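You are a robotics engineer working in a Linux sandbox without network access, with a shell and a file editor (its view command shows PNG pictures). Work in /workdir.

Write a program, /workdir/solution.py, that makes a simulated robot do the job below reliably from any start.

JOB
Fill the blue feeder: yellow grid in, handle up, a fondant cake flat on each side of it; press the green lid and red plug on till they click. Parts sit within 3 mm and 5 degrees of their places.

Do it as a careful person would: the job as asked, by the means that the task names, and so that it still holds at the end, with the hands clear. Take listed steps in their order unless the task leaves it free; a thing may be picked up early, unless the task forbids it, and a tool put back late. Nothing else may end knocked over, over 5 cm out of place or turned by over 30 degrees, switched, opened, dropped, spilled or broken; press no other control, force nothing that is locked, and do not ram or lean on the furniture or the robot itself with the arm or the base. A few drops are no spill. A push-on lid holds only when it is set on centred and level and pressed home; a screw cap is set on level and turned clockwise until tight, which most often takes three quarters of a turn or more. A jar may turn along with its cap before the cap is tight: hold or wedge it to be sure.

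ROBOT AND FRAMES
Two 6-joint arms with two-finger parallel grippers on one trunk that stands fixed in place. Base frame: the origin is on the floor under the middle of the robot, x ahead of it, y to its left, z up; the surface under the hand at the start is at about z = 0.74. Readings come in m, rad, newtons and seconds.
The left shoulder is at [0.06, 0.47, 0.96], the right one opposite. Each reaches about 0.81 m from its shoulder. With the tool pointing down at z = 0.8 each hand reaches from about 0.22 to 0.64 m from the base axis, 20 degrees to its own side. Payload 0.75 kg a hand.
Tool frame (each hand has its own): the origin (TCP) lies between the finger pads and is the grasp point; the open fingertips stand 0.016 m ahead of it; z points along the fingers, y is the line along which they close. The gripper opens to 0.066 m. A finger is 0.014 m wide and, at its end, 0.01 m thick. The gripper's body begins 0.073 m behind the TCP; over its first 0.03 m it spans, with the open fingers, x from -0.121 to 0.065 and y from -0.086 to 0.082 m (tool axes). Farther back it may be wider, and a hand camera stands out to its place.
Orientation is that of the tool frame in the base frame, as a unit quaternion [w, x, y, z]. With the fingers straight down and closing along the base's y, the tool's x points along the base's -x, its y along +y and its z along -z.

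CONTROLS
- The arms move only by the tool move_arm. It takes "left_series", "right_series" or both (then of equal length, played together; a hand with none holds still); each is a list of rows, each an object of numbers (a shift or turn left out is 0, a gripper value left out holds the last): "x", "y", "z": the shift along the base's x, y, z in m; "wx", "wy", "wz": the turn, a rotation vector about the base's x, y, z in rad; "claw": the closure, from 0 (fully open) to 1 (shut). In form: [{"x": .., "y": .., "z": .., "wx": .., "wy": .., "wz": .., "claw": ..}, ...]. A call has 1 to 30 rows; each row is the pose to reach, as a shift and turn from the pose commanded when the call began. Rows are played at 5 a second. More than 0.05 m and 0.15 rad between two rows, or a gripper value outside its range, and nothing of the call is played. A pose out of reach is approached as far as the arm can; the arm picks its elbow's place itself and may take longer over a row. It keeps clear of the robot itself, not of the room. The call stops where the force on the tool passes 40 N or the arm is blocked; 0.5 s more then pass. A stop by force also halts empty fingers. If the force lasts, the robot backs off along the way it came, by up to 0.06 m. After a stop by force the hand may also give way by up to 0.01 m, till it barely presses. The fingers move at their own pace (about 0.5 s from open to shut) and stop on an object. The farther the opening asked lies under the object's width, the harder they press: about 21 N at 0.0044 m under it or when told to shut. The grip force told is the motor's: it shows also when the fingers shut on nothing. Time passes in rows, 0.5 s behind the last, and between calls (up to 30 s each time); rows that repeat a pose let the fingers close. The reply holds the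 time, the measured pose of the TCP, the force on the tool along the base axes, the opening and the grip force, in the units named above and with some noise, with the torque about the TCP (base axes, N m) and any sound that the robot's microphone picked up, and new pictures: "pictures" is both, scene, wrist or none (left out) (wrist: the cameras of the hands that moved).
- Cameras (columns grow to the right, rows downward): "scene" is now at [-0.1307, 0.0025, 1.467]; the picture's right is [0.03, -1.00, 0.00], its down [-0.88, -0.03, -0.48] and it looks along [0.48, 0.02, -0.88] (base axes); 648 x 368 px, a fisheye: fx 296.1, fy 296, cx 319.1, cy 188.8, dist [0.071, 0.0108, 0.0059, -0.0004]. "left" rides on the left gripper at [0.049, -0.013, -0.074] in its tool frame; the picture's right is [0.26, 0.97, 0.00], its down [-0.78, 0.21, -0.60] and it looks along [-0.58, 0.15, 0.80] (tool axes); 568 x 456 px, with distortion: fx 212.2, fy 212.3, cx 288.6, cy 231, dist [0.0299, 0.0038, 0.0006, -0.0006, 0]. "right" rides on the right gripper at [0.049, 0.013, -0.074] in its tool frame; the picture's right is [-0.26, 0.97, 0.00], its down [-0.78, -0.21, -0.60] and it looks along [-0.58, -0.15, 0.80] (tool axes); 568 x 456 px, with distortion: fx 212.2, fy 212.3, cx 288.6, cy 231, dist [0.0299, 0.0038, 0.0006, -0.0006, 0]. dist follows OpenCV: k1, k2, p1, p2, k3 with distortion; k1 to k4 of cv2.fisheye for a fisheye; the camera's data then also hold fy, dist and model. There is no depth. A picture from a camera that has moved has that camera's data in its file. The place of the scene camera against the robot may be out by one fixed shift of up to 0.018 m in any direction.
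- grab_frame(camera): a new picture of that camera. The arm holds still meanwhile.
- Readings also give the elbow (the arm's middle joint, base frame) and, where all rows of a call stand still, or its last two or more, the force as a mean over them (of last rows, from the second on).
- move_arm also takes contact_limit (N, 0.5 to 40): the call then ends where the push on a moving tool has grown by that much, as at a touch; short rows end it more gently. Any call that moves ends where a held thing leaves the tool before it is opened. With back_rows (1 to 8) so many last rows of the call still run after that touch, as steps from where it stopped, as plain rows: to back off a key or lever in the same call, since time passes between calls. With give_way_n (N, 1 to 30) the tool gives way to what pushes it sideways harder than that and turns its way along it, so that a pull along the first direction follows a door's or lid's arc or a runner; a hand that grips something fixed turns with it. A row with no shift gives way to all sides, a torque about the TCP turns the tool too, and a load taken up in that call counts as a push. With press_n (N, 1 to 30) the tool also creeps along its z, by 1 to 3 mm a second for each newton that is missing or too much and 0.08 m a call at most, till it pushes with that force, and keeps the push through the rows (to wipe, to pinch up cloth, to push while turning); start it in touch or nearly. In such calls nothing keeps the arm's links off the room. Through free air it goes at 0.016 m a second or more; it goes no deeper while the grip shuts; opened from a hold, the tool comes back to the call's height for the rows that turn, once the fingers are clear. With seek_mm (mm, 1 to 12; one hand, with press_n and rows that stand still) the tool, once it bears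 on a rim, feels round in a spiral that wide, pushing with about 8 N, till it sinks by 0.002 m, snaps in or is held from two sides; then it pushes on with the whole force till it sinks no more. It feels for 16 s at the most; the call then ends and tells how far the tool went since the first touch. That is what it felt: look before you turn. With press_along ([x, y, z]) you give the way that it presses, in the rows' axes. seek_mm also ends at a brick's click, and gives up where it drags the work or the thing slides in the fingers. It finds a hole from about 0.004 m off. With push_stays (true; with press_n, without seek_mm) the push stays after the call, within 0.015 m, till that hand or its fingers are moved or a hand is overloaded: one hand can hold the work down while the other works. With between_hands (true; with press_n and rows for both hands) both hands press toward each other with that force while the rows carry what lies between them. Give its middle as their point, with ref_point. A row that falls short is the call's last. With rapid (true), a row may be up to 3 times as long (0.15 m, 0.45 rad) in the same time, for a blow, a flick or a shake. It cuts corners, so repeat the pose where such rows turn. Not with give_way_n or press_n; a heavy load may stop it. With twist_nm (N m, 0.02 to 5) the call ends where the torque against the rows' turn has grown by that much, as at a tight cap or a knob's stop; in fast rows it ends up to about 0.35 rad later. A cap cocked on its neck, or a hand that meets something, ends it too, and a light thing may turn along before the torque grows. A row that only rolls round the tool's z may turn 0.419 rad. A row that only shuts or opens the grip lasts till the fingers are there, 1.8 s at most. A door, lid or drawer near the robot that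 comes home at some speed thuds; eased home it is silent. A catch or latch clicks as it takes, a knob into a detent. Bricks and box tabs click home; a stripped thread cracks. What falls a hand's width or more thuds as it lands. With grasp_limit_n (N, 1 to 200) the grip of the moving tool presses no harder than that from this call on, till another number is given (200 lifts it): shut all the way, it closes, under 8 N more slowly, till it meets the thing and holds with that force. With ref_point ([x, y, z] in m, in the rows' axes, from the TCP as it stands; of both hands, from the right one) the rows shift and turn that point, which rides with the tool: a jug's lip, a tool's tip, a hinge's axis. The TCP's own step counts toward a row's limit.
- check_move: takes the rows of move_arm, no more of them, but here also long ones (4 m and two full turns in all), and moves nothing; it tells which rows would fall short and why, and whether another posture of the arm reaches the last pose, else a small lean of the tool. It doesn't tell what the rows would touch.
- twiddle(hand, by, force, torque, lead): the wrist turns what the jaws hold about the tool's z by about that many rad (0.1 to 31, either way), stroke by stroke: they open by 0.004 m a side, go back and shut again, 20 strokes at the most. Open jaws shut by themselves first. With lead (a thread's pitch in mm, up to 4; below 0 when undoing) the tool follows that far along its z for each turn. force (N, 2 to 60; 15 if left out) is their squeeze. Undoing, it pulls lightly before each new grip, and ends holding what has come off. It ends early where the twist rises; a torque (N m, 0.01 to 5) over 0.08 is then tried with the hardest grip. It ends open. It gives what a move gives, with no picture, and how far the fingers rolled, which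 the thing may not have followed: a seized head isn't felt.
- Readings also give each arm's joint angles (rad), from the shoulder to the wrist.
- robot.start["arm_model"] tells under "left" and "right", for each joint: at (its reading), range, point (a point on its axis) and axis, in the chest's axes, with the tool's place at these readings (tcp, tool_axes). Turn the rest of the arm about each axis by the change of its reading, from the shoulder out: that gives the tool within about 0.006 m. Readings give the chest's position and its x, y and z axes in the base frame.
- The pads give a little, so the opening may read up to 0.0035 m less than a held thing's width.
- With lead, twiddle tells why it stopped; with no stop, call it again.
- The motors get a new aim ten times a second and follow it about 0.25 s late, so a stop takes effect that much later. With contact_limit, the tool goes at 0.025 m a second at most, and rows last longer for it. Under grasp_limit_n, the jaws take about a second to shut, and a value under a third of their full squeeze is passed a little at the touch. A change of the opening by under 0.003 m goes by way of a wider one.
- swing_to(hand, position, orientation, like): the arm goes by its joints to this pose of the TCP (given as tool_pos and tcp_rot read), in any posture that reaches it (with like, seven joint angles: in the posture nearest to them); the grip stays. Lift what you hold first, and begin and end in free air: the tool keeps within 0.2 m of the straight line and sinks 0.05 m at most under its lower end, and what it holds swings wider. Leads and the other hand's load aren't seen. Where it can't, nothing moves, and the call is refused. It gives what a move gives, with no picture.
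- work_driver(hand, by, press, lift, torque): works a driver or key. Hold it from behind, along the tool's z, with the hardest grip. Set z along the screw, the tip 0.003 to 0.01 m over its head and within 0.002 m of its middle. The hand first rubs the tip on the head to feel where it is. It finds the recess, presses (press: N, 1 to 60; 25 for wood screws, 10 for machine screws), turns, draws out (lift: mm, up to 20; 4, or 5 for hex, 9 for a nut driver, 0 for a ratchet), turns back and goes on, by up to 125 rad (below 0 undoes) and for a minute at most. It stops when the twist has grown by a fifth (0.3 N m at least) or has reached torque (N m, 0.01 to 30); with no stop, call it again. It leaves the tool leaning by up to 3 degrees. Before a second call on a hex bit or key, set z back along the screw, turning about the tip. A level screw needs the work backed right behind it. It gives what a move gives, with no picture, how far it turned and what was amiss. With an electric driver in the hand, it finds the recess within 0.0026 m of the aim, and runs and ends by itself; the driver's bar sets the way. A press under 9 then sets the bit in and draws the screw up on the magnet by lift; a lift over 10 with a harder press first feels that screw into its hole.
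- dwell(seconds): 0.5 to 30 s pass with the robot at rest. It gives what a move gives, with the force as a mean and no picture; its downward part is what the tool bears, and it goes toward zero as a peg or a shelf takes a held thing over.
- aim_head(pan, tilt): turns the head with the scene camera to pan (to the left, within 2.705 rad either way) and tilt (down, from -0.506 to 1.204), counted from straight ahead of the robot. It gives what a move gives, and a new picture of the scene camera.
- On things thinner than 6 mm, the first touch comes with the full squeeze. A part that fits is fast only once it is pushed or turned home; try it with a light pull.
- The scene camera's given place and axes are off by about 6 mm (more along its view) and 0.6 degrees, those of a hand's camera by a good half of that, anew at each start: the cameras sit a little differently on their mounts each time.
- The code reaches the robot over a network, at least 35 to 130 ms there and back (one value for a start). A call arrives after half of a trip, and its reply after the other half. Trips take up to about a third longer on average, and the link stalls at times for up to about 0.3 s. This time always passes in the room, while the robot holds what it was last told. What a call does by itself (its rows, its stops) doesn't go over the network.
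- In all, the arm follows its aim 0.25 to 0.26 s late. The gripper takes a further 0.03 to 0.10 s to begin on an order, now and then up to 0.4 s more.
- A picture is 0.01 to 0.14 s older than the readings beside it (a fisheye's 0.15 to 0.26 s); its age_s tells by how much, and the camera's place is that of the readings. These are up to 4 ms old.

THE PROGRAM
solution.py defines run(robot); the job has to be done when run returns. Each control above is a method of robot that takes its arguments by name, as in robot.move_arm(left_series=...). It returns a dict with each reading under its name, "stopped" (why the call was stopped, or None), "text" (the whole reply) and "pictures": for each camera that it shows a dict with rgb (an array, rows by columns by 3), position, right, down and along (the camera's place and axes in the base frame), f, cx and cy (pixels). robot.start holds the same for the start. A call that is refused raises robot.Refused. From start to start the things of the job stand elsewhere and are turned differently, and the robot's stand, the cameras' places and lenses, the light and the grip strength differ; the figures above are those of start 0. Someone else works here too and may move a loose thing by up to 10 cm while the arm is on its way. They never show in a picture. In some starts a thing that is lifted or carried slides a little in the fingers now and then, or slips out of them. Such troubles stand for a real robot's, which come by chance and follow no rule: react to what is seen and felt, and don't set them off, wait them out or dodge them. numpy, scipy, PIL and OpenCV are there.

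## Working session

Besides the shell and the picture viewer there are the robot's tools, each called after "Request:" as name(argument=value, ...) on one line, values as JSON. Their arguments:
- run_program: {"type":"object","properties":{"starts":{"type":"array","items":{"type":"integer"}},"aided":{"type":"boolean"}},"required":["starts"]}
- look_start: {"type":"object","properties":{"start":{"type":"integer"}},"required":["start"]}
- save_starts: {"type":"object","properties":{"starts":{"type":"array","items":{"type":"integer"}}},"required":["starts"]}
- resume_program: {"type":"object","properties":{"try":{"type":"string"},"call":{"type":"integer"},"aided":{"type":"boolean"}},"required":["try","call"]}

Start 0 reads:
t: 0.0
left_tool_pos: [0.3737, 0.3858, 1.0193]
left_tcp_rot: [-0.006, 0.001, 1.0, 0.002]
left_contact_force: [0.1, -0.5, 0.2]
left_moment: [-0.01, -0.04, 0.01]
left_width: 0.0661
left_grip_force: 0.1
left_joint angles: [0.262, -0.094, 0.0, 1.817, 0.0, 1.433, 0.26]
left_elbow: [0.0897, 0.4608, 1.2629]
right_tool_pos: [0.3523, 0.0028, 0.9601]
right_tcp_rot: [-0.005, -0.002, 1.0, -0.008]
right_contact_force: [1.1, 0.9, 1.1]
right_moment: [-0.03, 0.01, -0.02]
right_width: 0.0658
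right_grip_force: 0.0
right_joint angles: [1.018, 0.836, 0.0, 0.592, 0.002, 1.733, 1.012]
right_elbow: [0.1966, -0.2466, 1.1154]
chest position: [-0.0, -0.0001, 0.96]
chest axes: [[1.0, -0.0002, 0.0], [0.0002, 1.0, 0.0], [0.0, 0.0, 1.0]]
head pan, tilt: [0.033, 1.072]
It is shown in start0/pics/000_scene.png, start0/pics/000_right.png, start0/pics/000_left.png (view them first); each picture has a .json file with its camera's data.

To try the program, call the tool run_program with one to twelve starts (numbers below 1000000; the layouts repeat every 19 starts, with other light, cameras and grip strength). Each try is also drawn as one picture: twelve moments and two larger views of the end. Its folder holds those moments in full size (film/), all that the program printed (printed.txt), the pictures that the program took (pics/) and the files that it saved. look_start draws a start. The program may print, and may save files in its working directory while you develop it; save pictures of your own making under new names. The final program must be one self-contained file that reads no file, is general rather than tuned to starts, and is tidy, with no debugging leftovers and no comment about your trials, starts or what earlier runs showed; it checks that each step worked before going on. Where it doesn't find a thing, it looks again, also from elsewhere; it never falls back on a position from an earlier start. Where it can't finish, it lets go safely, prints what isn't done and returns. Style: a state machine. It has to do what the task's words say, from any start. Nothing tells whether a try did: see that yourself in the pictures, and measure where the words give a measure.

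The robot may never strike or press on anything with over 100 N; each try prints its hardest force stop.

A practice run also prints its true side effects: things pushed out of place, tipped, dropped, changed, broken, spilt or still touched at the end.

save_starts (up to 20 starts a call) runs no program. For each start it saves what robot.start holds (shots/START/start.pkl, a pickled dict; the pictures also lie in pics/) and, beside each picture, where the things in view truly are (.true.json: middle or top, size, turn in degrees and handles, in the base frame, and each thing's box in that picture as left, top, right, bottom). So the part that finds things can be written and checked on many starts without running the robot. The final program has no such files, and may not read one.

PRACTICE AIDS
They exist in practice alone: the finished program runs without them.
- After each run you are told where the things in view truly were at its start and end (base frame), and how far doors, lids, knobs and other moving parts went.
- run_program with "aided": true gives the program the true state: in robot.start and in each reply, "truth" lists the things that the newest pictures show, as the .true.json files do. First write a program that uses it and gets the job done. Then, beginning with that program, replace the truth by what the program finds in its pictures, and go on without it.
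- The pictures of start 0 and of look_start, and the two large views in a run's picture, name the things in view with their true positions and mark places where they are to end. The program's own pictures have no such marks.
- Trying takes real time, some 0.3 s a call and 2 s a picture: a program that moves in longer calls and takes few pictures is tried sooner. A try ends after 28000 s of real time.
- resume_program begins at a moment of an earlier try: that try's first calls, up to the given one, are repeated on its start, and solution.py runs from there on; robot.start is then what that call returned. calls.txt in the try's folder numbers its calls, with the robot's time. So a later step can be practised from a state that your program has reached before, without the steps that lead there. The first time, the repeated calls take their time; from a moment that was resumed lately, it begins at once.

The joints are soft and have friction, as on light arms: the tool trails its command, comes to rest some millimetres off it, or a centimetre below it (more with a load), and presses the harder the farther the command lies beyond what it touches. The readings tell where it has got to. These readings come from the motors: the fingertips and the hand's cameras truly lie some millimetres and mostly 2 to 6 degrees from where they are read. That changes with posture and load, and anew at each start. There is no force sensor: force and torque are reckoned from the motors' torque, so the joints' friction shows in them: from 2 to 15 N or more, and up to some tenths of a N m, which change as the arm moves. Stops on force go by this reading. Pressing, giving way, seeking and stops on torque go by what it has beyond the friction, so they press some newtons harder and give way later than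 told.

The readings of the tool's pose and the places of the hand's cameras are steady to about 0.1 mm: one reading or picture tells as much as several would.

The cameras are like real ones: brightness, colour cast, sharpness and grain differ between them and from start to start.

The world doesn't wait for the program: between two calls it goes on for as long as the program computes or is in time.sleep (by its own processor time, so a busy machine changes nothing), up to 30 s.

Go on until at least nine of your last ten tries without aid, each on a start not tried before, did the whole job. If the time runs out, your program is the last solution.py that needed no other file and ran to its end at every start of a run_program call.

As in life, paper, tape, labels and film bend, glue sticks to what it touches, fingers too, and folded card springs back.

```bash
cd /workdir; ls -laR . | head -60; for f in start0/pics/*.json; do echo $f; cat $f; echo; done; nproc; free -g; python3 -c "import cv2, scipy, numpy; print(cv2.__version__, scipy.__version__, numpy.__version__)"; pip list 2>/dev/null
```

```text
.:
total 16
drwxr-xr-x  4 agent agent 4096 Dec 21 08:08 .
drwxr-xr-x 22 root  root  4096 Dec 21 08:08 ..
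drwxr-xr-x  2 agent agent 4096 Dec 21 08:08 pics
drwxr-xr-x  3 agent agent 4096 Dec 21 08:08 start0

./pics:
total 8
drwxr-xr-x 2 agent agent 4096 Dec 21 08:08 .
drwxr-xr-x 4 agent agent 4096 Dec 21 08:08 ..

./start0:
total 12
drwxr-xr-x 3 agent agent 4096 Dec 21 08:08 .
drwxr-xr-x 4 agent agent 4096 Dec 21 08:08 ..
drwxr-xr-x 2 agent agent 4096 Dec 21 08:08 pics

./start0/pics:
total 980
drwxr-xr-x 2 agent agent   4096 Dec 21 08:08 .
drwxr-xr-x 3 agent agent   4096 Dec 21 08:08 ..
-rw-r--r-- 1 agent agent    274 Jan  1  1970 000_left.json
-rw-r--r-- 1 agent agent 308548 Jan  1  1970 000_left.png
-rw-r--r-- 1 agent agent    278 Jan  1  1970 000_right.json
-rw-r--r-- 1 agent agent 335899 Jan  1  1970 000_right.png
-rw-r--r-- 1 agent agent    273 Jan  1  1970 000_scene.json
-rw-r--r-- 1 agent agent 331704 Jan  1  1970 000_scene.png
start0/pics/000_left.json
{"position": [0.326, 0.3732, 1.0927], "right": [-0.2557, 0.9667, 0.0051], "down": [0.783, 0.2039, 0.5877], "along": [0.5671, 0.1542, -0.8091], "f": 212.2, "cx": 288.6, "cy": 231.0, "fy": 212.3, "dist": [0.0299, 0.0038, 0.0006, -0.0006, 0], "model": "radial", "age_s": 0.099}
start0/pics/000_right.json
{"position": [0.3054, 0.0164, 1.0334], "right": [0.2504, 0.9679, -0.0179], "down": [0.7827, -0.1916, 0.5922], "along": [0.5698, -0.1623, -0.8055], "f": 212.2, "cx": 288.6, "cy": 231.0, "fy": 212.3, "dist": [0.0299, 0.0038, 0.0006, -0.0006, 0], "model": "radial", "age_s": 0.121}
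start0/pics/000_scene.json
{"position": [-0.1307, 0.0025, 1.467], "right": [0.0322, -0.9995, 0.0], "down": [-0.8779, -0.0283, -0.4781], "along": [0.4778, 0.0154, -0.8783], "f": 296.1, "cx": 319.1, "cy": 188.8, "fy": 296.0, "dist": [0.071, 0.0108, 0.0059, -0.0004], "model": "fisheye", "age_s": 0.218}
2
               total        used        free      shared  buff/cache   available
Mem:               3           0           3           0           0           3
Swap:              0           0           0
4.12.0 1.16.1 2.3.5
```

View /workdir/start0/pics/000_scene.png

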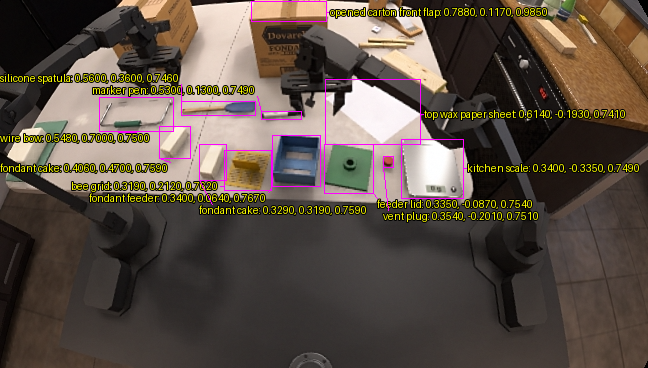

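View /workdir/start0/pics/000_right.png

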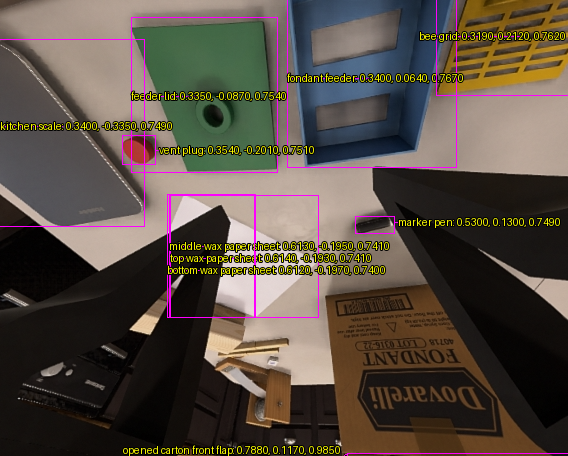

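View /workdir/start0/pics/000_left.png

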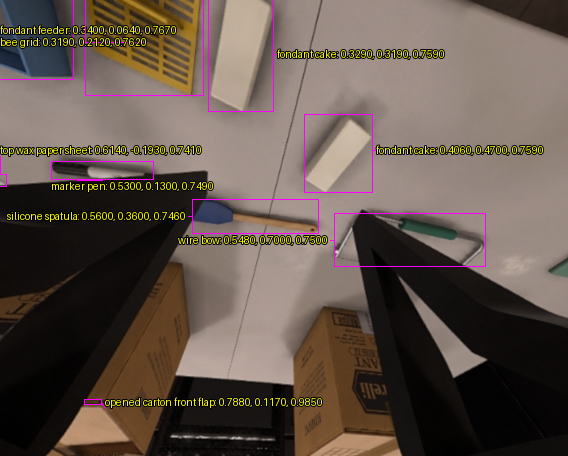

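Request:
save_starts(starts=[0,1,2,3,4,5,6,7,8,9,10,11,12,13,14,15,16,17,18])

```text
shots/0: start.pkl, pics/000_scene.true.json, pics/000_right.true.json, pics/000_left.true.json
shots/1: start.pkl, pics/000_scene.true.json, pics/000_right.true.json, pics/000_left.true.json
shots/2: start.pkl, pics/000_scene.true.json, pics/000_right.true.json, pics/000_left.true.json
shots/3: start.pkl, pics/000_scene.true.json, pics/000_right.true.json, pics/000_left.true.json
shots/4: start.pkl, pics/000_scene.true.json, pics/000_right.true.json, pics/000_left.true.json
shots/5: start.pkl, pics/000_scene.true.json, pics/000_right.true.json, pics/000_left.true.json
shots/6: start.pkl, pics/000_scene.true.json, pics/000_right.true.json, pics/000_left.true.json
shots/7: start.pkl, pics/000_scene.true.json, pics/000_right.true.json, pics/000_left.true.json
shots/8: start.pkl, pics/000_scene.true.json, pics/000_right.true.json, pics/000_left.true.json
shots/9: start.pkl, pics/000_scene.true.json, pics/000_right.true.json, pics/000_left.true.json
shots/10: start.pkl, pics/000_scene.true.json, pics/000_right.true.json, pics/000_left.true.json
shots/11: start.pkl, pics/000_scene.true.json, pics/000_right.true.json, pics/000_left.true.json
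shots/12: start.pkl, pics/000_scene.true.json, pics/000_right.true.json, pics/000_left.true.json
shots/13: start.pkl, pics/000_scene.true.json, pics/000_right.true.json, pics/000_left.true.json
shots/14: start.pkl, pics/000_scene.true.json, pics/000_right.true.json, pics/000_left.true.json
shots/15: start.pkl, pics/000_scene.true.json, pics/000_right.true.json, pics/000_left.true.json
shots/16: start.pkl, pics/000_scene.true.json, pics/000_right.true.json, pics/000_left.true.json
shots/17: start.pkl, pics/000_scene.true.json, pics/000_right.true.json, pics/000_left.true.json
shots/18: start.pkl, pics/000_scene.true.json, pics/000_right.true.json, pics/000_left.true.json
```

Request:
look_start(start=1)

```text
t: 0.0
left_tool_pos: [0.3692, 0.2878, 1.0747]
left_tcp_rot: [-0.006, 0.001, 1.0, 0.004]
left_contact_force: [-0.2, 0.1, 0.6]
left_moment: [0.0, -0.02, 0.01]
left_width: 0.0658
left_grip_force: 0.1
left_joint angles: [0.532, 0.009, 0.0, 1.513, 0.0, 1.635, 0.531]
left_elbow: [0.1135, 0.4384, 1.2598]
right_tool_pos: [0.3472, -0.0604, 1.005]
right_tcp_rot: [-0.005, -0.003, 1.0, -0.007]
right_contact_force: [0.0, -0.7, -1.1]
right_moment: [0.03, 0.03, -0.01]
right_width: 0.066
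right_grip_force: 0.0
right_joint angles: [0.958, 0.536, 0.0, 0.977, 0.0, 1.646, 0.953]
right_elbow: [0.1768, -0.3031, 1.1891]
chest position: [0.0001, 0.0, 0.9601]
chest axes: [[1.0, -0.0002, 0.0], [0.0002, 1.0, 0.0], [0.0, 0.0, 1.0]]
head pan, tilt: [0.077, 0.592]
pictures: runs/002_start1/pics/000_scene.png, runs/002_start1/pics/000_right.png, runs/002_start1/pics/000_left.png
```

```bash
cd /workdir; cat shots/0/pics/000_scene.true.json | python3 -m json.tool --compact | head -c 7000; echo; python3 -c "
import pickle
s=pickle.load(open('shots/0/start.pkl','rb'))
for k,v in s.items():
    if k=='pictures':
        for c,p in v.items(): print(c,{a:(b if a!='rgb' else b.shape) for a,b in p.items()})
    else: print(k,repr(v))
"
```

```text
{"time_s":0.0,"things":[{"name":"fondant feeder","centre":[0.34,0.064,0.767],"size":[0.116,0.132,0.054],"yaw":-94.0,"tilt":0,"foot_top_z":[0.74,0.794],"box":[272,135,320,186]},{"name":"bee grid","centre":[0.319,0.212,0.762],"size":[0.108,0.124,0.045],"yaw":-97.0,"tilt":0,"foot_top_z":[0.74,0.785],"box":[224,150,271,190]},{"name":"fondant cake","centre":[0.406,0.47,0.759],"size":[0.1,0.042,0.038],"yaw":162.0,"tilt":0,"foot_top_z":[0.74,0.778],"box":[159,126,190,158]},{"name":"fondant cake","centre":[0.329,0.319,0.759],"size":[0.1,0.042,0.038],"yaw":171.0,"tilt":0,"foot_top_z":[0.74,0.778],"box":[199,144,226,180]},{"name":"feeder lid","centre":[0.335,-0.087,0.754],"size":[0.123,0.139,0.028],"yaw":-100.0,"tilt":0,"foot_top_z":[0.74,0.768],"box":[324,144,373,193]},{"name":"vent plug","centre":[0.354,-0.201,0.751],"size":[0.03,0.03,0.023],"yaw":70.0,"tilt":0,"foot_top_z":[0.74,0.763],"box":[383,156,393,167]},{"name":"marker pen","centre":[0.53,0.13,0.749],"size":[0.135,0.02,0.018],"yaw":-82.0,"tilt":0,"foot_top_z":[0.74,0.758],"box":[261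,111,301,119]},{"name":"silicone spatula","centre":[0.56,0.36,0.746],"size":[0.266,0.054,0.013],"yaw":-86.0,"tilt":0,"foot_top_z":[0.74,0.753],"handles":[[0.557,0.409,0.747]],"box":[181,101,255,115]},{"name":"top wax paper sheet","centre":[0.614,-0.193,0.741],"corners":[[0.798,-0.196,0.741],[0.617,-0.009,0.741],[0.43,-0.19,0.741],[0.611,-0.377,0.741]],"top_z":0.742,"box":[325,79,420,144]},{"name":"middle wax paper sheet","centre":[0.613,-0.195,0.741],"corners":[[0.797,-0.2,0.741],[0.617,-0.011,0.741],[0.429,-0.191,0.741],[0.608,-0.379,0.741]],"top_z":0.742},{"name":"bottom wax paper sheet","centre":[0.612,-0.197,0.74],"corners":[[0.796,-0.204,0.741],[0.618,-0.013,0.74],[0.428,-0.191,0.74],[0.606,-0.381,0.74]],"top_z":0.741},{"name":"kitchen scale","centre":[0.34,-0.335,0.749],"size":[0.17,0.2,0.018],"yaw":-90.0,"tilt":0,"foot_top_z":[0.74,0.758],"box":[401,139,463,198]},{"name":"wire bow","centre":[0.548,0.7,0.75],"size":[0.3,0.13,0.022],"yaw":-90.0,"tilt":1,"foot_top_z":[0.739,0.762],"box":[99,97,173,131]},{"name":"opened carton front flap","centre":[0.788,0.117,0.985],"moves":"turns","axis":[0.05,-1.0,0.0],"pivot":[0.729,0.114,0.984],"now":-0.0,"shut_open":[0.0,150.0],"box":[251,1,326,21]}]}

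stopped None
text 't: 0.0\nleft_tool_pos: [0.3737, 0.3858, 1.0193]\nleft_tcp_rot: [-0.006, 0.001, 1.0, 0.002]\nleft_contact_force: [0.1, -0.5, 0.2]\nleft_moment: [-0.01, -0.04, 0.01]\nleft_width: 0.0661\nleft_grip_force: 0.1\nleft_joint angles: [0.262, -0.094, 0.0, 1.817, 0.0, 1.433, 0.26]\nleft_elbow: [0.0897, 0.4608, 1.2629]\nright_tool_pos: [0.3523, 0.0028, 0.9601]\nright_tcp_rot: [-0.005, -0.002, 1.0, -0.008]\nright_contact_force: [1.1, 0.9, 1.1]\nright_moment: [-0.03, 0.01, -0.02]\nright_width: 0.0658\nright_grip_force: 0.0\nright_joint angles: [1.018, 0.836, 0.0, 0.592, 0.002, 1.733, 1.012]\nright_elbow: [0.1966, -0.2466, 1.1154]\nchest position: [-0.0, -0.0001, 0.96]\nchest axes: [[1.0, -0.0002, 0.0], [0.0002, 1.0, 0.0], [0.0, 0.0, 1.0]]\nhead pan, tilt: [0.033, 1.072]'
t 0.0
left_tool_pos [0.3737, 0.3858, 1.0193]
left_tcp_rot [-0.006, 0.001, 1.0, 0.002]
left_contact_force [0.1, -0.5, 0.2]
left_moment [-0.01, -0.04, 0.01]
left_width 0.0661
left_grip_force 0.1
left_joint angles [0.262, -0.094, 0.0, 1.817, 0.0, 1.433, 0.26]
left_elbow [0.0897, 0.4608, 1.2629]
right_tool_pos [0.3523, 0.0028, 0.9601]
right_tcp_rot [-0.005, -0.002, 1.0, -0.008]
right_contact_force [1.1, 0.9, 1.1]
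right_moment [-0.03, 0.01, -0.02]
right_width 0.0658
right_grip_force 0.0
right_joint angles [1.018, 0.836, 0.0, 0.592, 0.002, 1.733, 1.012]
right_elbow [0.1966, -0.2466, 1.1154]
chest position [-0.0, -0.0001, 0.96]
chest axes [[1.0, -0.0002, 0.0], [0.0002, 1.0, 0.0], [0.0, 0.0, 1.0]]
head pan, tilt [0.033, 1.072]
scene {'position': array([-0.1307,  0.0025,  1.467 ]), 'right': array([ 0.0322, -0.9995,  0.    ]), 'down': array([-0.8779, -0.0283, -0.4781]), 'along': array([ 0.4778,  0.0154, -0.8783]), 'f': 296.1, 'cx': 319.1, 'cy': 188.8, 'fy': 296.0, 'dist': array([ 0.071 ,  0.0108,  0.0059, -0.0004]), 'model': 'fisheye', 'age_s': 0.218, 'rgb': (368, 648, 3)}
right {'position': array([0.3054, 0.0164, 1.0334]), 'right': array([ 0.2504,  0.9679, -0.0179]), 'down': array([ 0.7827, -0.1916,  0.5922]), 'along': array([ 0.5698, -0.1623, -0.8055]), 'f': 212.2, 'cx': 288.6, 'cy': 231.0, 'fy': 212.3, 'dist': array([ 0.0299,  0.0038,  0.0006, -0.0006,  0.    ]), 'model': 'radial', 'age_s': 0.121, 'rgb': (456, 568, 3)}
left {'position': array([0.326 , 0.3732, 1.0927]), 'right': array([-0.2557,  0.9667,  0.0051]), 'down': array([0.783 , 0.2039, 0.5877]), 'along': array([ 0.5671,  0.1542, -0.8091]), 'f': 212.2, 'cx': 288.6, 'cy': 231.0, 'fy': 212.3, 'dist': array([ 0.0299,  0.0038,  0.0006, -0.0006,  0.    ]), 'model': 'radial', 'age_s': 0.099, 'rgb': (456, 568, 3)}
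arm_model {'left': {'at': [0.2618, -0.09495, 0.0, 1.81741, 0.0007, 1.43257, 0.25918], 'range': [[-3.05433, 3.05433], [-1.81514, 1.22173], [0.0, 0.0], [0.03491, 3.10669], [-3.05433, 3.05433], [-1.8326, 2.19911], [-3.05433, 3.05433]], 'point': [[0.06, 0.47, -0.048], [0.06, 0.47, 0.0], [0.06, 0.47, 0.0], [0.0898, 0.462, 0.3043], [0.2808, 0.4109, 0.2741], [0.3763, 0.3853, 0.259], [0.3749, 0.3856, 0.1542]], 'axis': [[0.0, 0.0, -1.0], [0.2588, 0.9659, 0.0], [0.0, 0.0, 0.0], [0.2588, 0.9659, 0.0], [-0.9549, 0.2558, 0.151], [0.2587, 0.966, -0.0007], [0.0131, -0.0028, 0.9999]], 'slides': [False, False, False, False, False, False, False], 'tcp': [0.3737, 0.3858, 0.0593], 'tool_axes': [[-0.9999, 0.0016, 0.0123], [0.0017, 1.0, 0.0028], [-0.0123, 0.0028, -0.9999]]}, 'right': {'at': [1.017, 0.83619, 0.0, 0.59149, 0.00087, 1.73241, 1.01177], 'range': [[-3.05433, 3.05433], [-1.81514, 1.22173], [0.0, 0.0], [0.03491, 3.10669], [-3.05433, 3.05433], [-1.8326, 2.19911], [-3.05433, 3.05433]], 'point': [[0.06, -0.47, -0.048], [0.06, -0.47, 0.0], [0.06, -0.47, 0.0], [0.1981, -0.2467, 0.1569], [0.3022, -0.0783, 0.1854], [0.3543, 0.0059, 0.1996], [0.3532, 0.0043, 0.0949]], 'axis': [[0.0, 0.0, 1.0], [-0.8505, 0.5259, 0.0], [0.0, 0.0, 0.0], [-0.8505, 0.5259, 0.0], [0.5206, 0.8418, 0.1425], [-0.8506, 0.5258, 0.0009], [-0.0105, -0.0154, -0.9998]], 'slides': [False, False, False, False, False, False, False], 'tcp': [0.3522, 0.0028, -0.0001], 'tool_axes': [[-0.9999, -0.0044, 0.0098], [-0.0046, 0.9999, -0.0153], [-0.0097, -0.0153, -0.9998]]}}
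```

View /workdir/runs/002_start1/pics/000_scene.png

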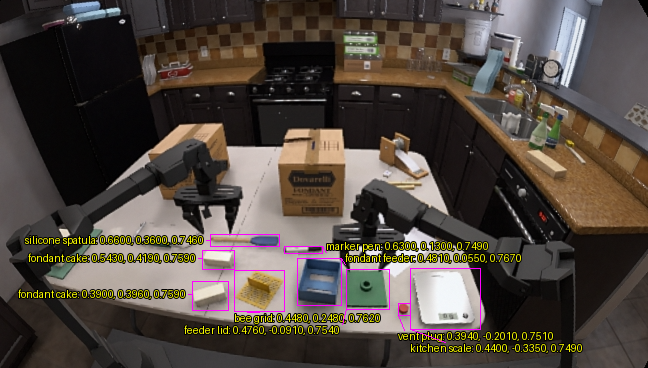

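```bash
cd /workdir; python3 -c "
import json,pickle
for i in range(19):
    T={}
    s=pickle.load(open(f'shots/{i}/start.pkl','rb'))
    print('---',i,s['head pan, tilt'],s['left_tool_pos'],s['right_tool_pos'], s['pictures']['scene']['position'])
    seen=set()
    for c in ['scene','left','right']:
        for t in json.load(open(f'shots/{i}/pics/000_{c}.true.json'))['things']:
            k=(t['name'],tuple(t['centre']))
            if k in seen: continue
            seen.add(k)
            if t['name'] in ('fondant feeder','bee grid','fondant cake','feeder lid','vent plug','kitchen scale','marker pen', 'silicone spatula'):
                print('  ',c,t['name'],t['centre'],t.get('size'),t.get('yaw'),t.get('tilt'))
"
```

```text
--- 0 [0.033, 1.072] [0.3737, 0.3858, 1.0193] [0.3523, 0.0028, 0.9601] [-0.1307  0.0025  1.467 ]
   scene fondant feeder [0.34, 0.064, 0.767] [0.116, 0.132, 0.054] -94.0 0
   scene bee grid [0.319, 0.212, 0.762] [0.108, 0.124, 0.045] -97.0 0
   scene fondant cake [0.406, 0.47, 0.759] [0.1, 0.042, 0.038] 162.0 0
   scene fondant cake [0.329, 0.319, 0.759] [0.1, 0.042, 0.038] 171.0 0
   scene feeder lid [0.335, -0.087, 0.754] [0.123, 0.139, 0.028] -100.0 0
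   scene vent plug [0.354, -0.201, 0.751] [0.03, 0.03, 0.023] 70.0 0
   scene marker pen [0.53, 0.13, 0.749] [0.135, 0.02, 0.018] -82.0 0
   scene silicone spatula [0.56, 0.36, 0.746] [0.266, 0.054, 0.013] -86.0 0
   scene kitchen scale [0.34, -0.335, 0.749] [0.17, 0.2, 0.018] -90.0 0
--- 1 [0.077, 0.592] [0.3692, 0.2878, 1.0747] [0.3472, -0.0604, 1.005] [-0.0988  0.0082  1.5122]
   scene fondant feeder [0.481, 0.055, 0.767] [0.116, 0.132, 0.054] -95.0 0
   scene bee grid [0.448, 0.248, 0.762] [0.108, 0.124, 0.045] -108.0 0
   scene fondant cake [0.39, 0.396, 0.759] [0.1, 0.042, 0.038] -61.0 0
   scene fondant cake [0.543, 0.419, 0.759] [0.1, 0.042, 0.038] 89.0 0
   scene feeder lid [0.476, -0.091, 0.754] [0.123, 0.139, 0.028] -88.0 0
   scene vent plug [0.394, -0.201, 0.751] [0.03, 0.03, 0.023] -49.0 0
   scene kitchen scale [0.44, -0.335, 0.749] [0.17, 0.2, 0.018] -90.0 0
   scene marker pen [0.63, 0.13, 0.749] [0.135, 0.02, 0.018] -82.0 0
   scene silicone spatula [0.66, 0.36, 0.746] [0.266, 0.054, 0.013] -86.0 0
--- 2 [0.475, 0.511] [0.3786, 0.2402, 1.0394] [0.2729, -0.0919, 1.0596] [-0.1078  0.0511  1.5211]
   scene fondant feeder [0.5, -0.001, 0.767] [0.116, 0.132, 0.054] -91.0 0
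   scene bee grid [0.572, 0.157, 0.762] [0.108, 0.124, 0.045] -96.0 0
   scene fondant cake [0.409, 0.276, 0.759] [0.1, 0.042, 0.038] -93.0 0
   scene fondant cake [0.62, 0.396, 0.759] [0.1, 0.042, 0.038] -77.0 0
   scene feeder lid [0.485, -0.141, 0.754] [0.123, 0.139, 0.028] -91.0 0
   scene vent plug [0.613, -0.123, 0.751] [0.03, 0.03, 0.023] 53.0 0
   scene silicone spatula [0.71, 0.31, 0.746] [0.266, 0.054, 0.013] -86.0 0
   scene marker pen [0.68, 0.08, 0.749] [0.135, 0.02, 0.018] -82.0 0
--- 3 [0.274, 0.983] [0.3452, 0.072, 1.0165] [0.3314, -0.2545, 1.077] [-0.1262  0.0227  1.4741]
   scene fondant feeder [0.383, -0.11, 0.767] [0.116, 0.132, 0.054] -90.0 0
   scene bee grid [0.432, 0.067, 0.762] [0.108, 0.124, 0.045] 0.0 0
   scene fondant cake [0.394, 0.173, 0.759] [0.1, 0.042, 0.038] 2.0 0
   scene fondant cake [0.4, 0.311, 0.759] [0.1, 0.042, 0.038] -171.0 0
   scene feeder lid [0.382, -0.25, 0.754] [0.123, 0.139, 0.028] -93.0 0
   scene vent plug [0.46, -0.363, 0.751] [0.03, 0.03, 0.023] -169.0 0
   scene marker pen [0.58, -0.02, 0.749] [0.135, 0.02, 0.018] -82.0 0
   scene silicone spatula [0.61, 0.21, 0.746] [0.266, 0.054, 0.013] -86.0 0
   scene kitchen scale [0.39, -0.485, 0.749] [0.17, 0.2, 0.018] -90.0 0
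--- 4 [0.387, 1.127] [0.2993, 0.1883, 1.08] [0.2817, -0.0618, 1.0618] [-0.1409  0.027   1.4628]
   scene fondant feeder [0.419, 0.012, 0.767] [0.116, 0.132, 0.054] -93.0 0
   scene bee grid [0.523, 0.155, 0.762] [0.108, 0.124, 0.045] -90.0 0
   scene fondant cake [0.42, 0.363, 0.759] [0.1, 0.042, 0.038] 105.0 0
   scene fondant cake [0.562, 0.28, 0.759] [0.1, 0.042, 0.038] 105.0 0
   scene feeder lid [0.464, -0.129, 0.754] [0.123, 0.139, 0.028] -90.0 0
   scene vent plug [0.427, -0.232, 0.751] [0.03, 0.03, 0.023] -2.0 0
--- 5 [-0.124, 0.967] [0.3822, 0.2614, 1.0414] [0.2728, -0.0943, 1.0686] [-0.1224 -0.0105  1.4755]
   scene fondant feeder [0.478, 0.01, 0.767] [0.116, 0.132, 0.054] -98.0 0
   scene bee grid [0.492, 0.149, 0.762] [0.108, 0.124, 0.045] -90.0 0
   scene fondant cake [0.557, 0.332, 0.759] [0.1, 0.042, 0.038] 92.0 0
   scene fondant cake [0.458, 0.385, 0.759] [0.1, 0.042, 0.038] 77.0 0
   scene feeder lid [0.447, -0.153, 0.754] [0.123, 0.139, 0.028] -92.0 0
   scene vent plug [0.588, -0.132, 0.751] [0.03, 0.03, 0.023] 100.0 0
   scene silicone spatula [0.66, 0.31, 0.746] [0.266, 0.054, 0.013] -86.0 0
   scene marker pen [0.63, 0.08, 0.749] [0.135, 0.02, 0.018] -82.0 0
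--- 6 [0.506, 1.201] [0.3759, 0.337, 1.0395] [0.3504, -0.0413, 0.9902] [-0.1505  0.0314  1.4579]
   scene fondant feeder [0.391, 0.103, 0.767] [0.116, 0.132, 0.054] -104.0 0
   scene bee grid [0.381, 0.271, 0.762] [0.108, 0.124, 0.045] -90.0 0
   scene fondant cake [0.414, 0.38, 0.759] [0.1, 0.042, 0.038] -171.0 0
   scene fondant cake [0.522, 0.236, 0.759] [0.1, 0.042, 0.038] -88.0 0
   scene feeder lid [0.426, -0.051, 0.754] [0.123, 0.139, 0.028] -88.0 0
   scene vent plug [0.33, -0.16, 0.751] [0.03, 0.03, 0.023] -42.0 0
   scene kitchen scale [0.39, -0.285, 0.749] [0.17, 0.2, 0.018] -90.0 0
   scene silicone spatula [0.61, 0.41, 0.746] [0.266, 0.054, 0.013] -86.0 0
   scene marker pen [0.58, 0.18, 0.749] [0.135, 0.02, 0.018] -82.0 0
--- 7 [-0.265, 0.918] [0.3397, 0.2444, 1.0891] [0.3449, -0.0713, 0.9613] [-0.1211 -0.0234  1.4797]
   scene fondant feeder [0.438, 0.093, 0.767] [0.116, 0.132, 0.054] -94.0 0
   scene bee grid [0.52, 0.274, 0.762] [0.108, 0.124, 0.045] -99.0 0
   scene fondant cake [0.374, 0.357, 0.759] [0.1, 0.042, 0.038] 3.0 0
   scene fondant cake [0.516, 0.387, 0.759] [0.1, 0.042, 0.038] 10.0 0
   scene feeder lid [0.432, -0.049, 0.754] [0.123, 0.139, 0.028] -92.0 0
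   scene vent plug [0.412, -0.159, 0.751] [0.03, 0.03, 0.023] 69.0 0
   scene kitchen scale [0.44, -0.285, 0.749] [0.17, 0.2, 0.018] -90.0 0
   scene marker pen [0.63, 0.18, 0.749] [0.135, 0.02, 0.018] -82.0 0
--- 8 [-0.222, 0.637] [0.3043, 0.1801, 1.0881] [0.2818, -0.0607, 1.0682] [-0.1032 -0.0233  1.5073]
   scene fondant feeder [0.515, 0.052, 0.767] [0.116, 0.132, 0.054] -95.0 0
   scene bee grid [0.49, 0.234, 0.762] [0.108, 0.124, 0.045] -89.0 0
   scene fondant cake [0.624, 0.274, 0.759] [0.1, 0.042, 0.038] 81.0 0
   scene fondant cake [0.536, 0.387, 0.759] [0.1, 0.042, 0.038] -176.0 0
   scene feeder lid [0.501, -0.106, 0.754] [0.123, 0.139, 0.028] -88.0 0
   scene vent plug [0.611, -0.113, 0.751] [0.03, 0.03, 0.023] 104.0 0
--- 9 [-0.15, 1.201] [0.3362, 0.2482, 1.0805] [0.3345, -0.111, 1.0008] [-0.1432 -0.0097  1.4579]
   scene fondant feeder [0.481, 0.046, 0.767] [0.116, 0.132, 0.054] -85.0 0
   scene bee grid [0.491, 0.2, 0.762] [0.108, 0.124, 0.045] -88.0 0
   scene fondant cake [0.399, 0.346, 0.759] [0.1, 0.042, 0.038] 6.0 0
   scene fondant cake [0.531, 0.35, 0.759] [0.1, 0.042, 0.038] -3.0 0
   scene feeder lid [0.412, -0.105, 0.754] [0.123, 0.139, 0.028] -89.0 0
   scene vent plug [0.536, -0.134, 0.751] [0.03, 0.03, 0.023] -158.0 0
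   scene kitchen scale [0.44, -0.335, 0.749] [0.17, 0.2, 0.018] -90.0 0
--- 10 [-0.223, 1.051] [0.3561, 0.218, 0.9945] [0.3378, -0.0999, 1.0065] [-0.1307 -0.0173  1.4686]
   scene fondant feeder [0.286, 0.066, 0.767] [0.116, 0.132, 0.054] -91.0 0
   scene bee grid [0.301, 0.238, 0.762] [0.108, 0.124, 0.045] -109.0 0
   scene fondant cake [0.419, 0.182, 0.759] [0.1, 0.042, 0.038] 84.0 0
   scene fondant cake [0.282, 0.355, 0.759] [0.1, 0.042, 0.038] -2.0 0
   scene feeder lid [0.304, -0.076, 0.754] [0.123, 0.139, 0.028] -88.0 0
   scene vent plug [0.223, -0.179, 0.751] [0.03, 0.03, 0.023] -79.0 0
   scene marker pen [0.48, 0.13, 0.749] [0.135, 0.02, 0.018] -82.0 0
   scene silicone spatula [0.51, 0.36, 0.746] [0.266, 0.054, 0.013] -86.0 0
   scene kitchen scale [0.29, -0.335, 0.749] [0.17, 0.2, 0.018] -90.0 0
--- 11 [-0.25, 1.201] [0.3567, 0.3066, 1.0489] [0.3452, -0.0701, 1.0158] [-0.1445 -0.016   1.4579]
   scene fondant feeder [0.432, 0.058, 0.767] [0.116, 0.132, 0.054] -87.0 0
   scene bee grid [0.386, 0.209, 0.762] [0.108, 0.124, 0.045] -96.0 0
   scene fondant cake [0.348, 0.403, 0.759] [0.1, 0.042, 0.038] 88.0 0
   scene fondant cake [0.489, 0.327, 0.759] [0.1, 0.042, 0.038] 175.0 0
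   scene feeder lid [0.387, -0.086, 0.754] [0.123, 0.139, 0.028] -88.0 0
   scene vent plug [0.444, -0.192, 0.751] [0.03, 0.03, 0.023] -10.0 0
   scene kitchen scale [0.39, -0.335, 0.749] [0.17, 0.2, 0.018] -90.0 0
   scene silicone spatula [0.61, 0.36, 0.746] [0.266, 0.054, 0.013] -86.0 0
   scene marker pen [0.58, 0.13, 0.749] [0.135, 0.02, 0.018] -82.0 0
--- 12 [-0.159, 0.777] [0.3661, 0.3571, 0.984] [0.2881, -0.0234, 1.0478] [-0.1094 -0.0156  1.4931]
   scene fondant feeder [0.323, 0.057, 0.767] [0.116, 0.132, 0.054] -89.0 0
   scene bee grid [0.417, 0.205, 0.762] [0.108, 0.124, 0.045] -98.0 0
   scene fondant cake [0.354, 0.397, 0.759] [0.1, 0.042, 0.038] 102.0 0
   scene fondant cake [0.467, 0.342, 0.759] [0.1, 0.042, 0.038] 99.0 0
   scene feeder lid [0.33, -0.102, 0.754] [0.123, 0.139, 0.028] -85.0 0
   scene vent plug [0.275, -0.202, 0.751] [0.03, 0.03, 0.023] -88.0 0
   scene silicone spatula [0.56, 0.36, 0.746] [0.266, 0.054, 0.013] -86.0 0
   scene marker pen [0.53, 0.13, 0.749] [0.135, 0.02, 0.018] -82.0 0
   scene kitchen scale [0.34, -0.335, 0.749] [0.17, 0.2, 0.018] -90.0 0
--- 13 [0.688, 1.147] [0.4546, 0.352, 1.0346] [0.3505, -0.036, 0.9857] [-0.1531  0.0443  1.4615]
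   scene fondant feeder [0.368, 0.04, 0.767] [0.116, 0.132, 0.054] -88.0 0
   scene bee grid [0.341, 0.222, 0.762] [0.108, 0.124, 0.045] -165.0 0
   scene fondant cake [0.448, 0.455, 0.759] [0.1, 0.042, 0.038] 151.0 0
   scene fondant cake [0.482, 0.236, 0.759] [0.1, 0.042, 0.038] 43.0 0
   scene feeder lid [0.382, -0.099, 0.754] [0.123, 0.139, 0.028] -92.0 0
   scene vent plug [0.325, -0.206, 0.751] [0.03, 0.03, 0.023] -53.0 0
   scene silicone spatula [0.61, 0.36, 0.746] [0.266, 0.054, 0.013] -86.0 0
   scene marker pen [0.58, 0.13, 0.749] [0.135, 0.02, 0.018] -82.0 0
   scene kitchen scale [0.39, -0.335, 0.749] [0.17, 0.2, 0.018] -90.0 0
--- 14 [0.258, 1.201] [0.4278, 0.3028, 1.0166] [0.2802, -0.0693, 1.0696] [-0.1446  0.0165  1.4579]
   scene fondant feeder [0.432, 0.051, 0.767] [0.116, 0.132, 0.054] -95.0 0
   scene bee grid [0.467, 0.206, 0.762] [0.108, 0.124, 0.045] 96.0 0
   scene fondant cake [0.413, 0.383, 0.759] [0.1, 0.042, 0.038] 142.0 0
   scene fondant cake [0.545, 0.383, 0.759] [0.1, 0.042, 0.038] 124.0 0
   scene feeder lid [0.457, -0.096, 0.754] [0.123, 0.139, 0.028] -92.0 0
   scene vent plug [0.369, -0.213, 0.751] [0.03, 0.03, 0.023] -159.0 0
   scene silicone spatula [0.66, 0.36, 0.746] [0.266, 0.054, 0.013] -86.0 0
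   scene marker pen [0.63, 0.13, 0.749] [0.135, 0.02, 0.018] -82.0 0
   scene kitchen scale [0.44, -0.335, 0.749] [0.17, 0.2, 0.018] -90.0 0
--- 15 [-0.426, 0.899] [0.2779, 0.0781, 1.0687] [0.3246, -0.2638, 1.0716] [-0.1246 -0.0372  1.4814]
   scene fondant feeder [0.377, -0.095, 0.767] [0.116, 0.132, 0.054] -101.0 0
   scene bee grid [0.439, 0.058, 0.762] [0.108, 0.124, 0.045] -99.0 0
   scene fondant cake [0.309, 0.18, 0.759] [0.1, 0.042, 0.038] -70.0 0
   scene fondant cake [0.486, 0.186, 0.759] [0.1, 0.042, 0.038] -43.0 0
   scene feeder lid [0.364, -0.249, 0.754] [0.123, 0.139, 0.028] -87.0 0
   scene vent plug [0.367, -0.351, 0.751] [0.03, 0.03, 0.023] 56.0 0
   scene kitchen scale [0.39, -0.485, 0.749] [0.17, 0.2, 0.018] -90.0 0
   scene marker pen [0.58, -0.02, 0.749] [0.135, 0.02, 0.018] -82.0 0
--- 16 [0.368, 1.201] [0.3739, 0.3038, 1.0315] [0.3489, -0.0489, 0.9941] [-0.1468  0.0232  1.4579]
   scene fondant feeder [0.471, 0.065, 0.767] [0.116, 0.132, 0.054] -72.0 0
   scene bee grid [0.416, 0.218, 0.762] [0.108, 0.124, 0.045] -90.0 0
   scene fondant cake [0.412, 0.389, 0.759] [0.1, 0.042, 0.038] -153.0 0
   scene fondant cake [0.531, 0.343, 0.759] [0.1, 0.042, 0.038] -105.0 0
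   scene feeder lid [0.459, -0.095, 0.754] [0.123, 0.139, 0.028] -86.0 0
   scene vent plug [0.486, -0.203, 0.751] [0.03, 0.03, 0.023] -117.0 0
   scene kitchen scale [0.44, -0.335, 0.749] [0.17, 0.2, 0.018] -90.0 0
   scene silicone spatula [0.66, 0.36, 0.746] [0.266, 0.054, 0.013] -86.0 0
   scene marker pen [0.63, 0.13, 0.749] [0.135, 0.02, 0.018] -82.0 0
--- 17 [0.183, 0.536] [0.2648, 0.1161, 1.0755] [0.3296, -0.1243, 0.9825] [-0.0982  0.0202  1.5184]
   scene fondant feeder [0.383, -0.04, 0.767] [0.116, 0.132, 0.054] -85.0 0
   scene bee grid [0.378, 0.121, 0.762] [0.108, 0.124, 0.045] 30.0 0
   scene fondant cake [0.346, 0.316, 0.759] [0.1, 0.042, 0.038] 17.0 0
   scene fondant cake [0.48, 0.284, 0.759] [0.1, 0.042, 0.038] 124.0 0
   scene feeder lid [0.384, -0.228, 0.754] [0.123, 0.139, 0.028] -105.0 0
   scene vent plug [0.529, -0.085, 0.751] [0.03, 0.03, 0.023] 105.0 0
   scene marker pen [0.58, 0.03, 0.749] [0.135, 0.02, 0.018] -82.0 0
   scene kitchen scale [0.39, -0.435, 0.749] [0.17, 0.2, 0.018] -90.0 0
--- 18 [-0.066, 0.651] [0.4334, 0.2973, 1.0099] [0.2787, -0.0753, 1.081] [-0.1015 -0.0069  1.506 ]
   scene fondant feeder [0.527, 0.041, 0.767] [0.116, 0.132, 0.054] -91.0 0
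   scene bee grid [0.537, 0.226, 0.762] [0.108, 0.124, 0.045] 178.0 0
   scene fondant cake [0.406, 0.268, 0.759] [0.1, 0.042, 0.038] -109.0 0
   scene fondant cake [0.549, 0.363, 0.759] [0.1, 0.042, 0.038] 85.0 0
   scene feeder lid [0.482, -0.099, 0.754] [0.123, 0.139, 0.028] -92.0 0
   scene vent plug [0.473, -0.208, 0.751] [0.03, 0.03, 0.023] 14.0 0
   scene silicone spatula [0.71, 0.36, 0.746] [0.266, 0.054, 0.013] -86.0 0
   scene marker pen [0.68, 0.13, 0.749] [0.135, 0.02, 0.018] -82.0 0
```

```bash
cd /workdir; mkdir -p my; python3 -c "
import pickle,numpy as np,cv2
ims=[]
for i in range(19):
    s=pickle.load(open(f'shots/{i}/start.pkl','rb'))
    im=s['pictures']['scene']['rgb'].copy()
    cv2.putText(im,str(i),(10,30),0,1,(255,255,0),2)
    ims.append(im)
ims.append(ims[0]*0)
for k in range(2):
    a=ims[k*10:k*10+10]+[ims[0]*0]*2
    M=np.vstack([np.hstack(a[r*3:r*3+3]) for r in range(4)])
    cv2.imwrite(f'my/scenes{k}.png',M[:,:,::-1])
"
```

```text
(no output)
```

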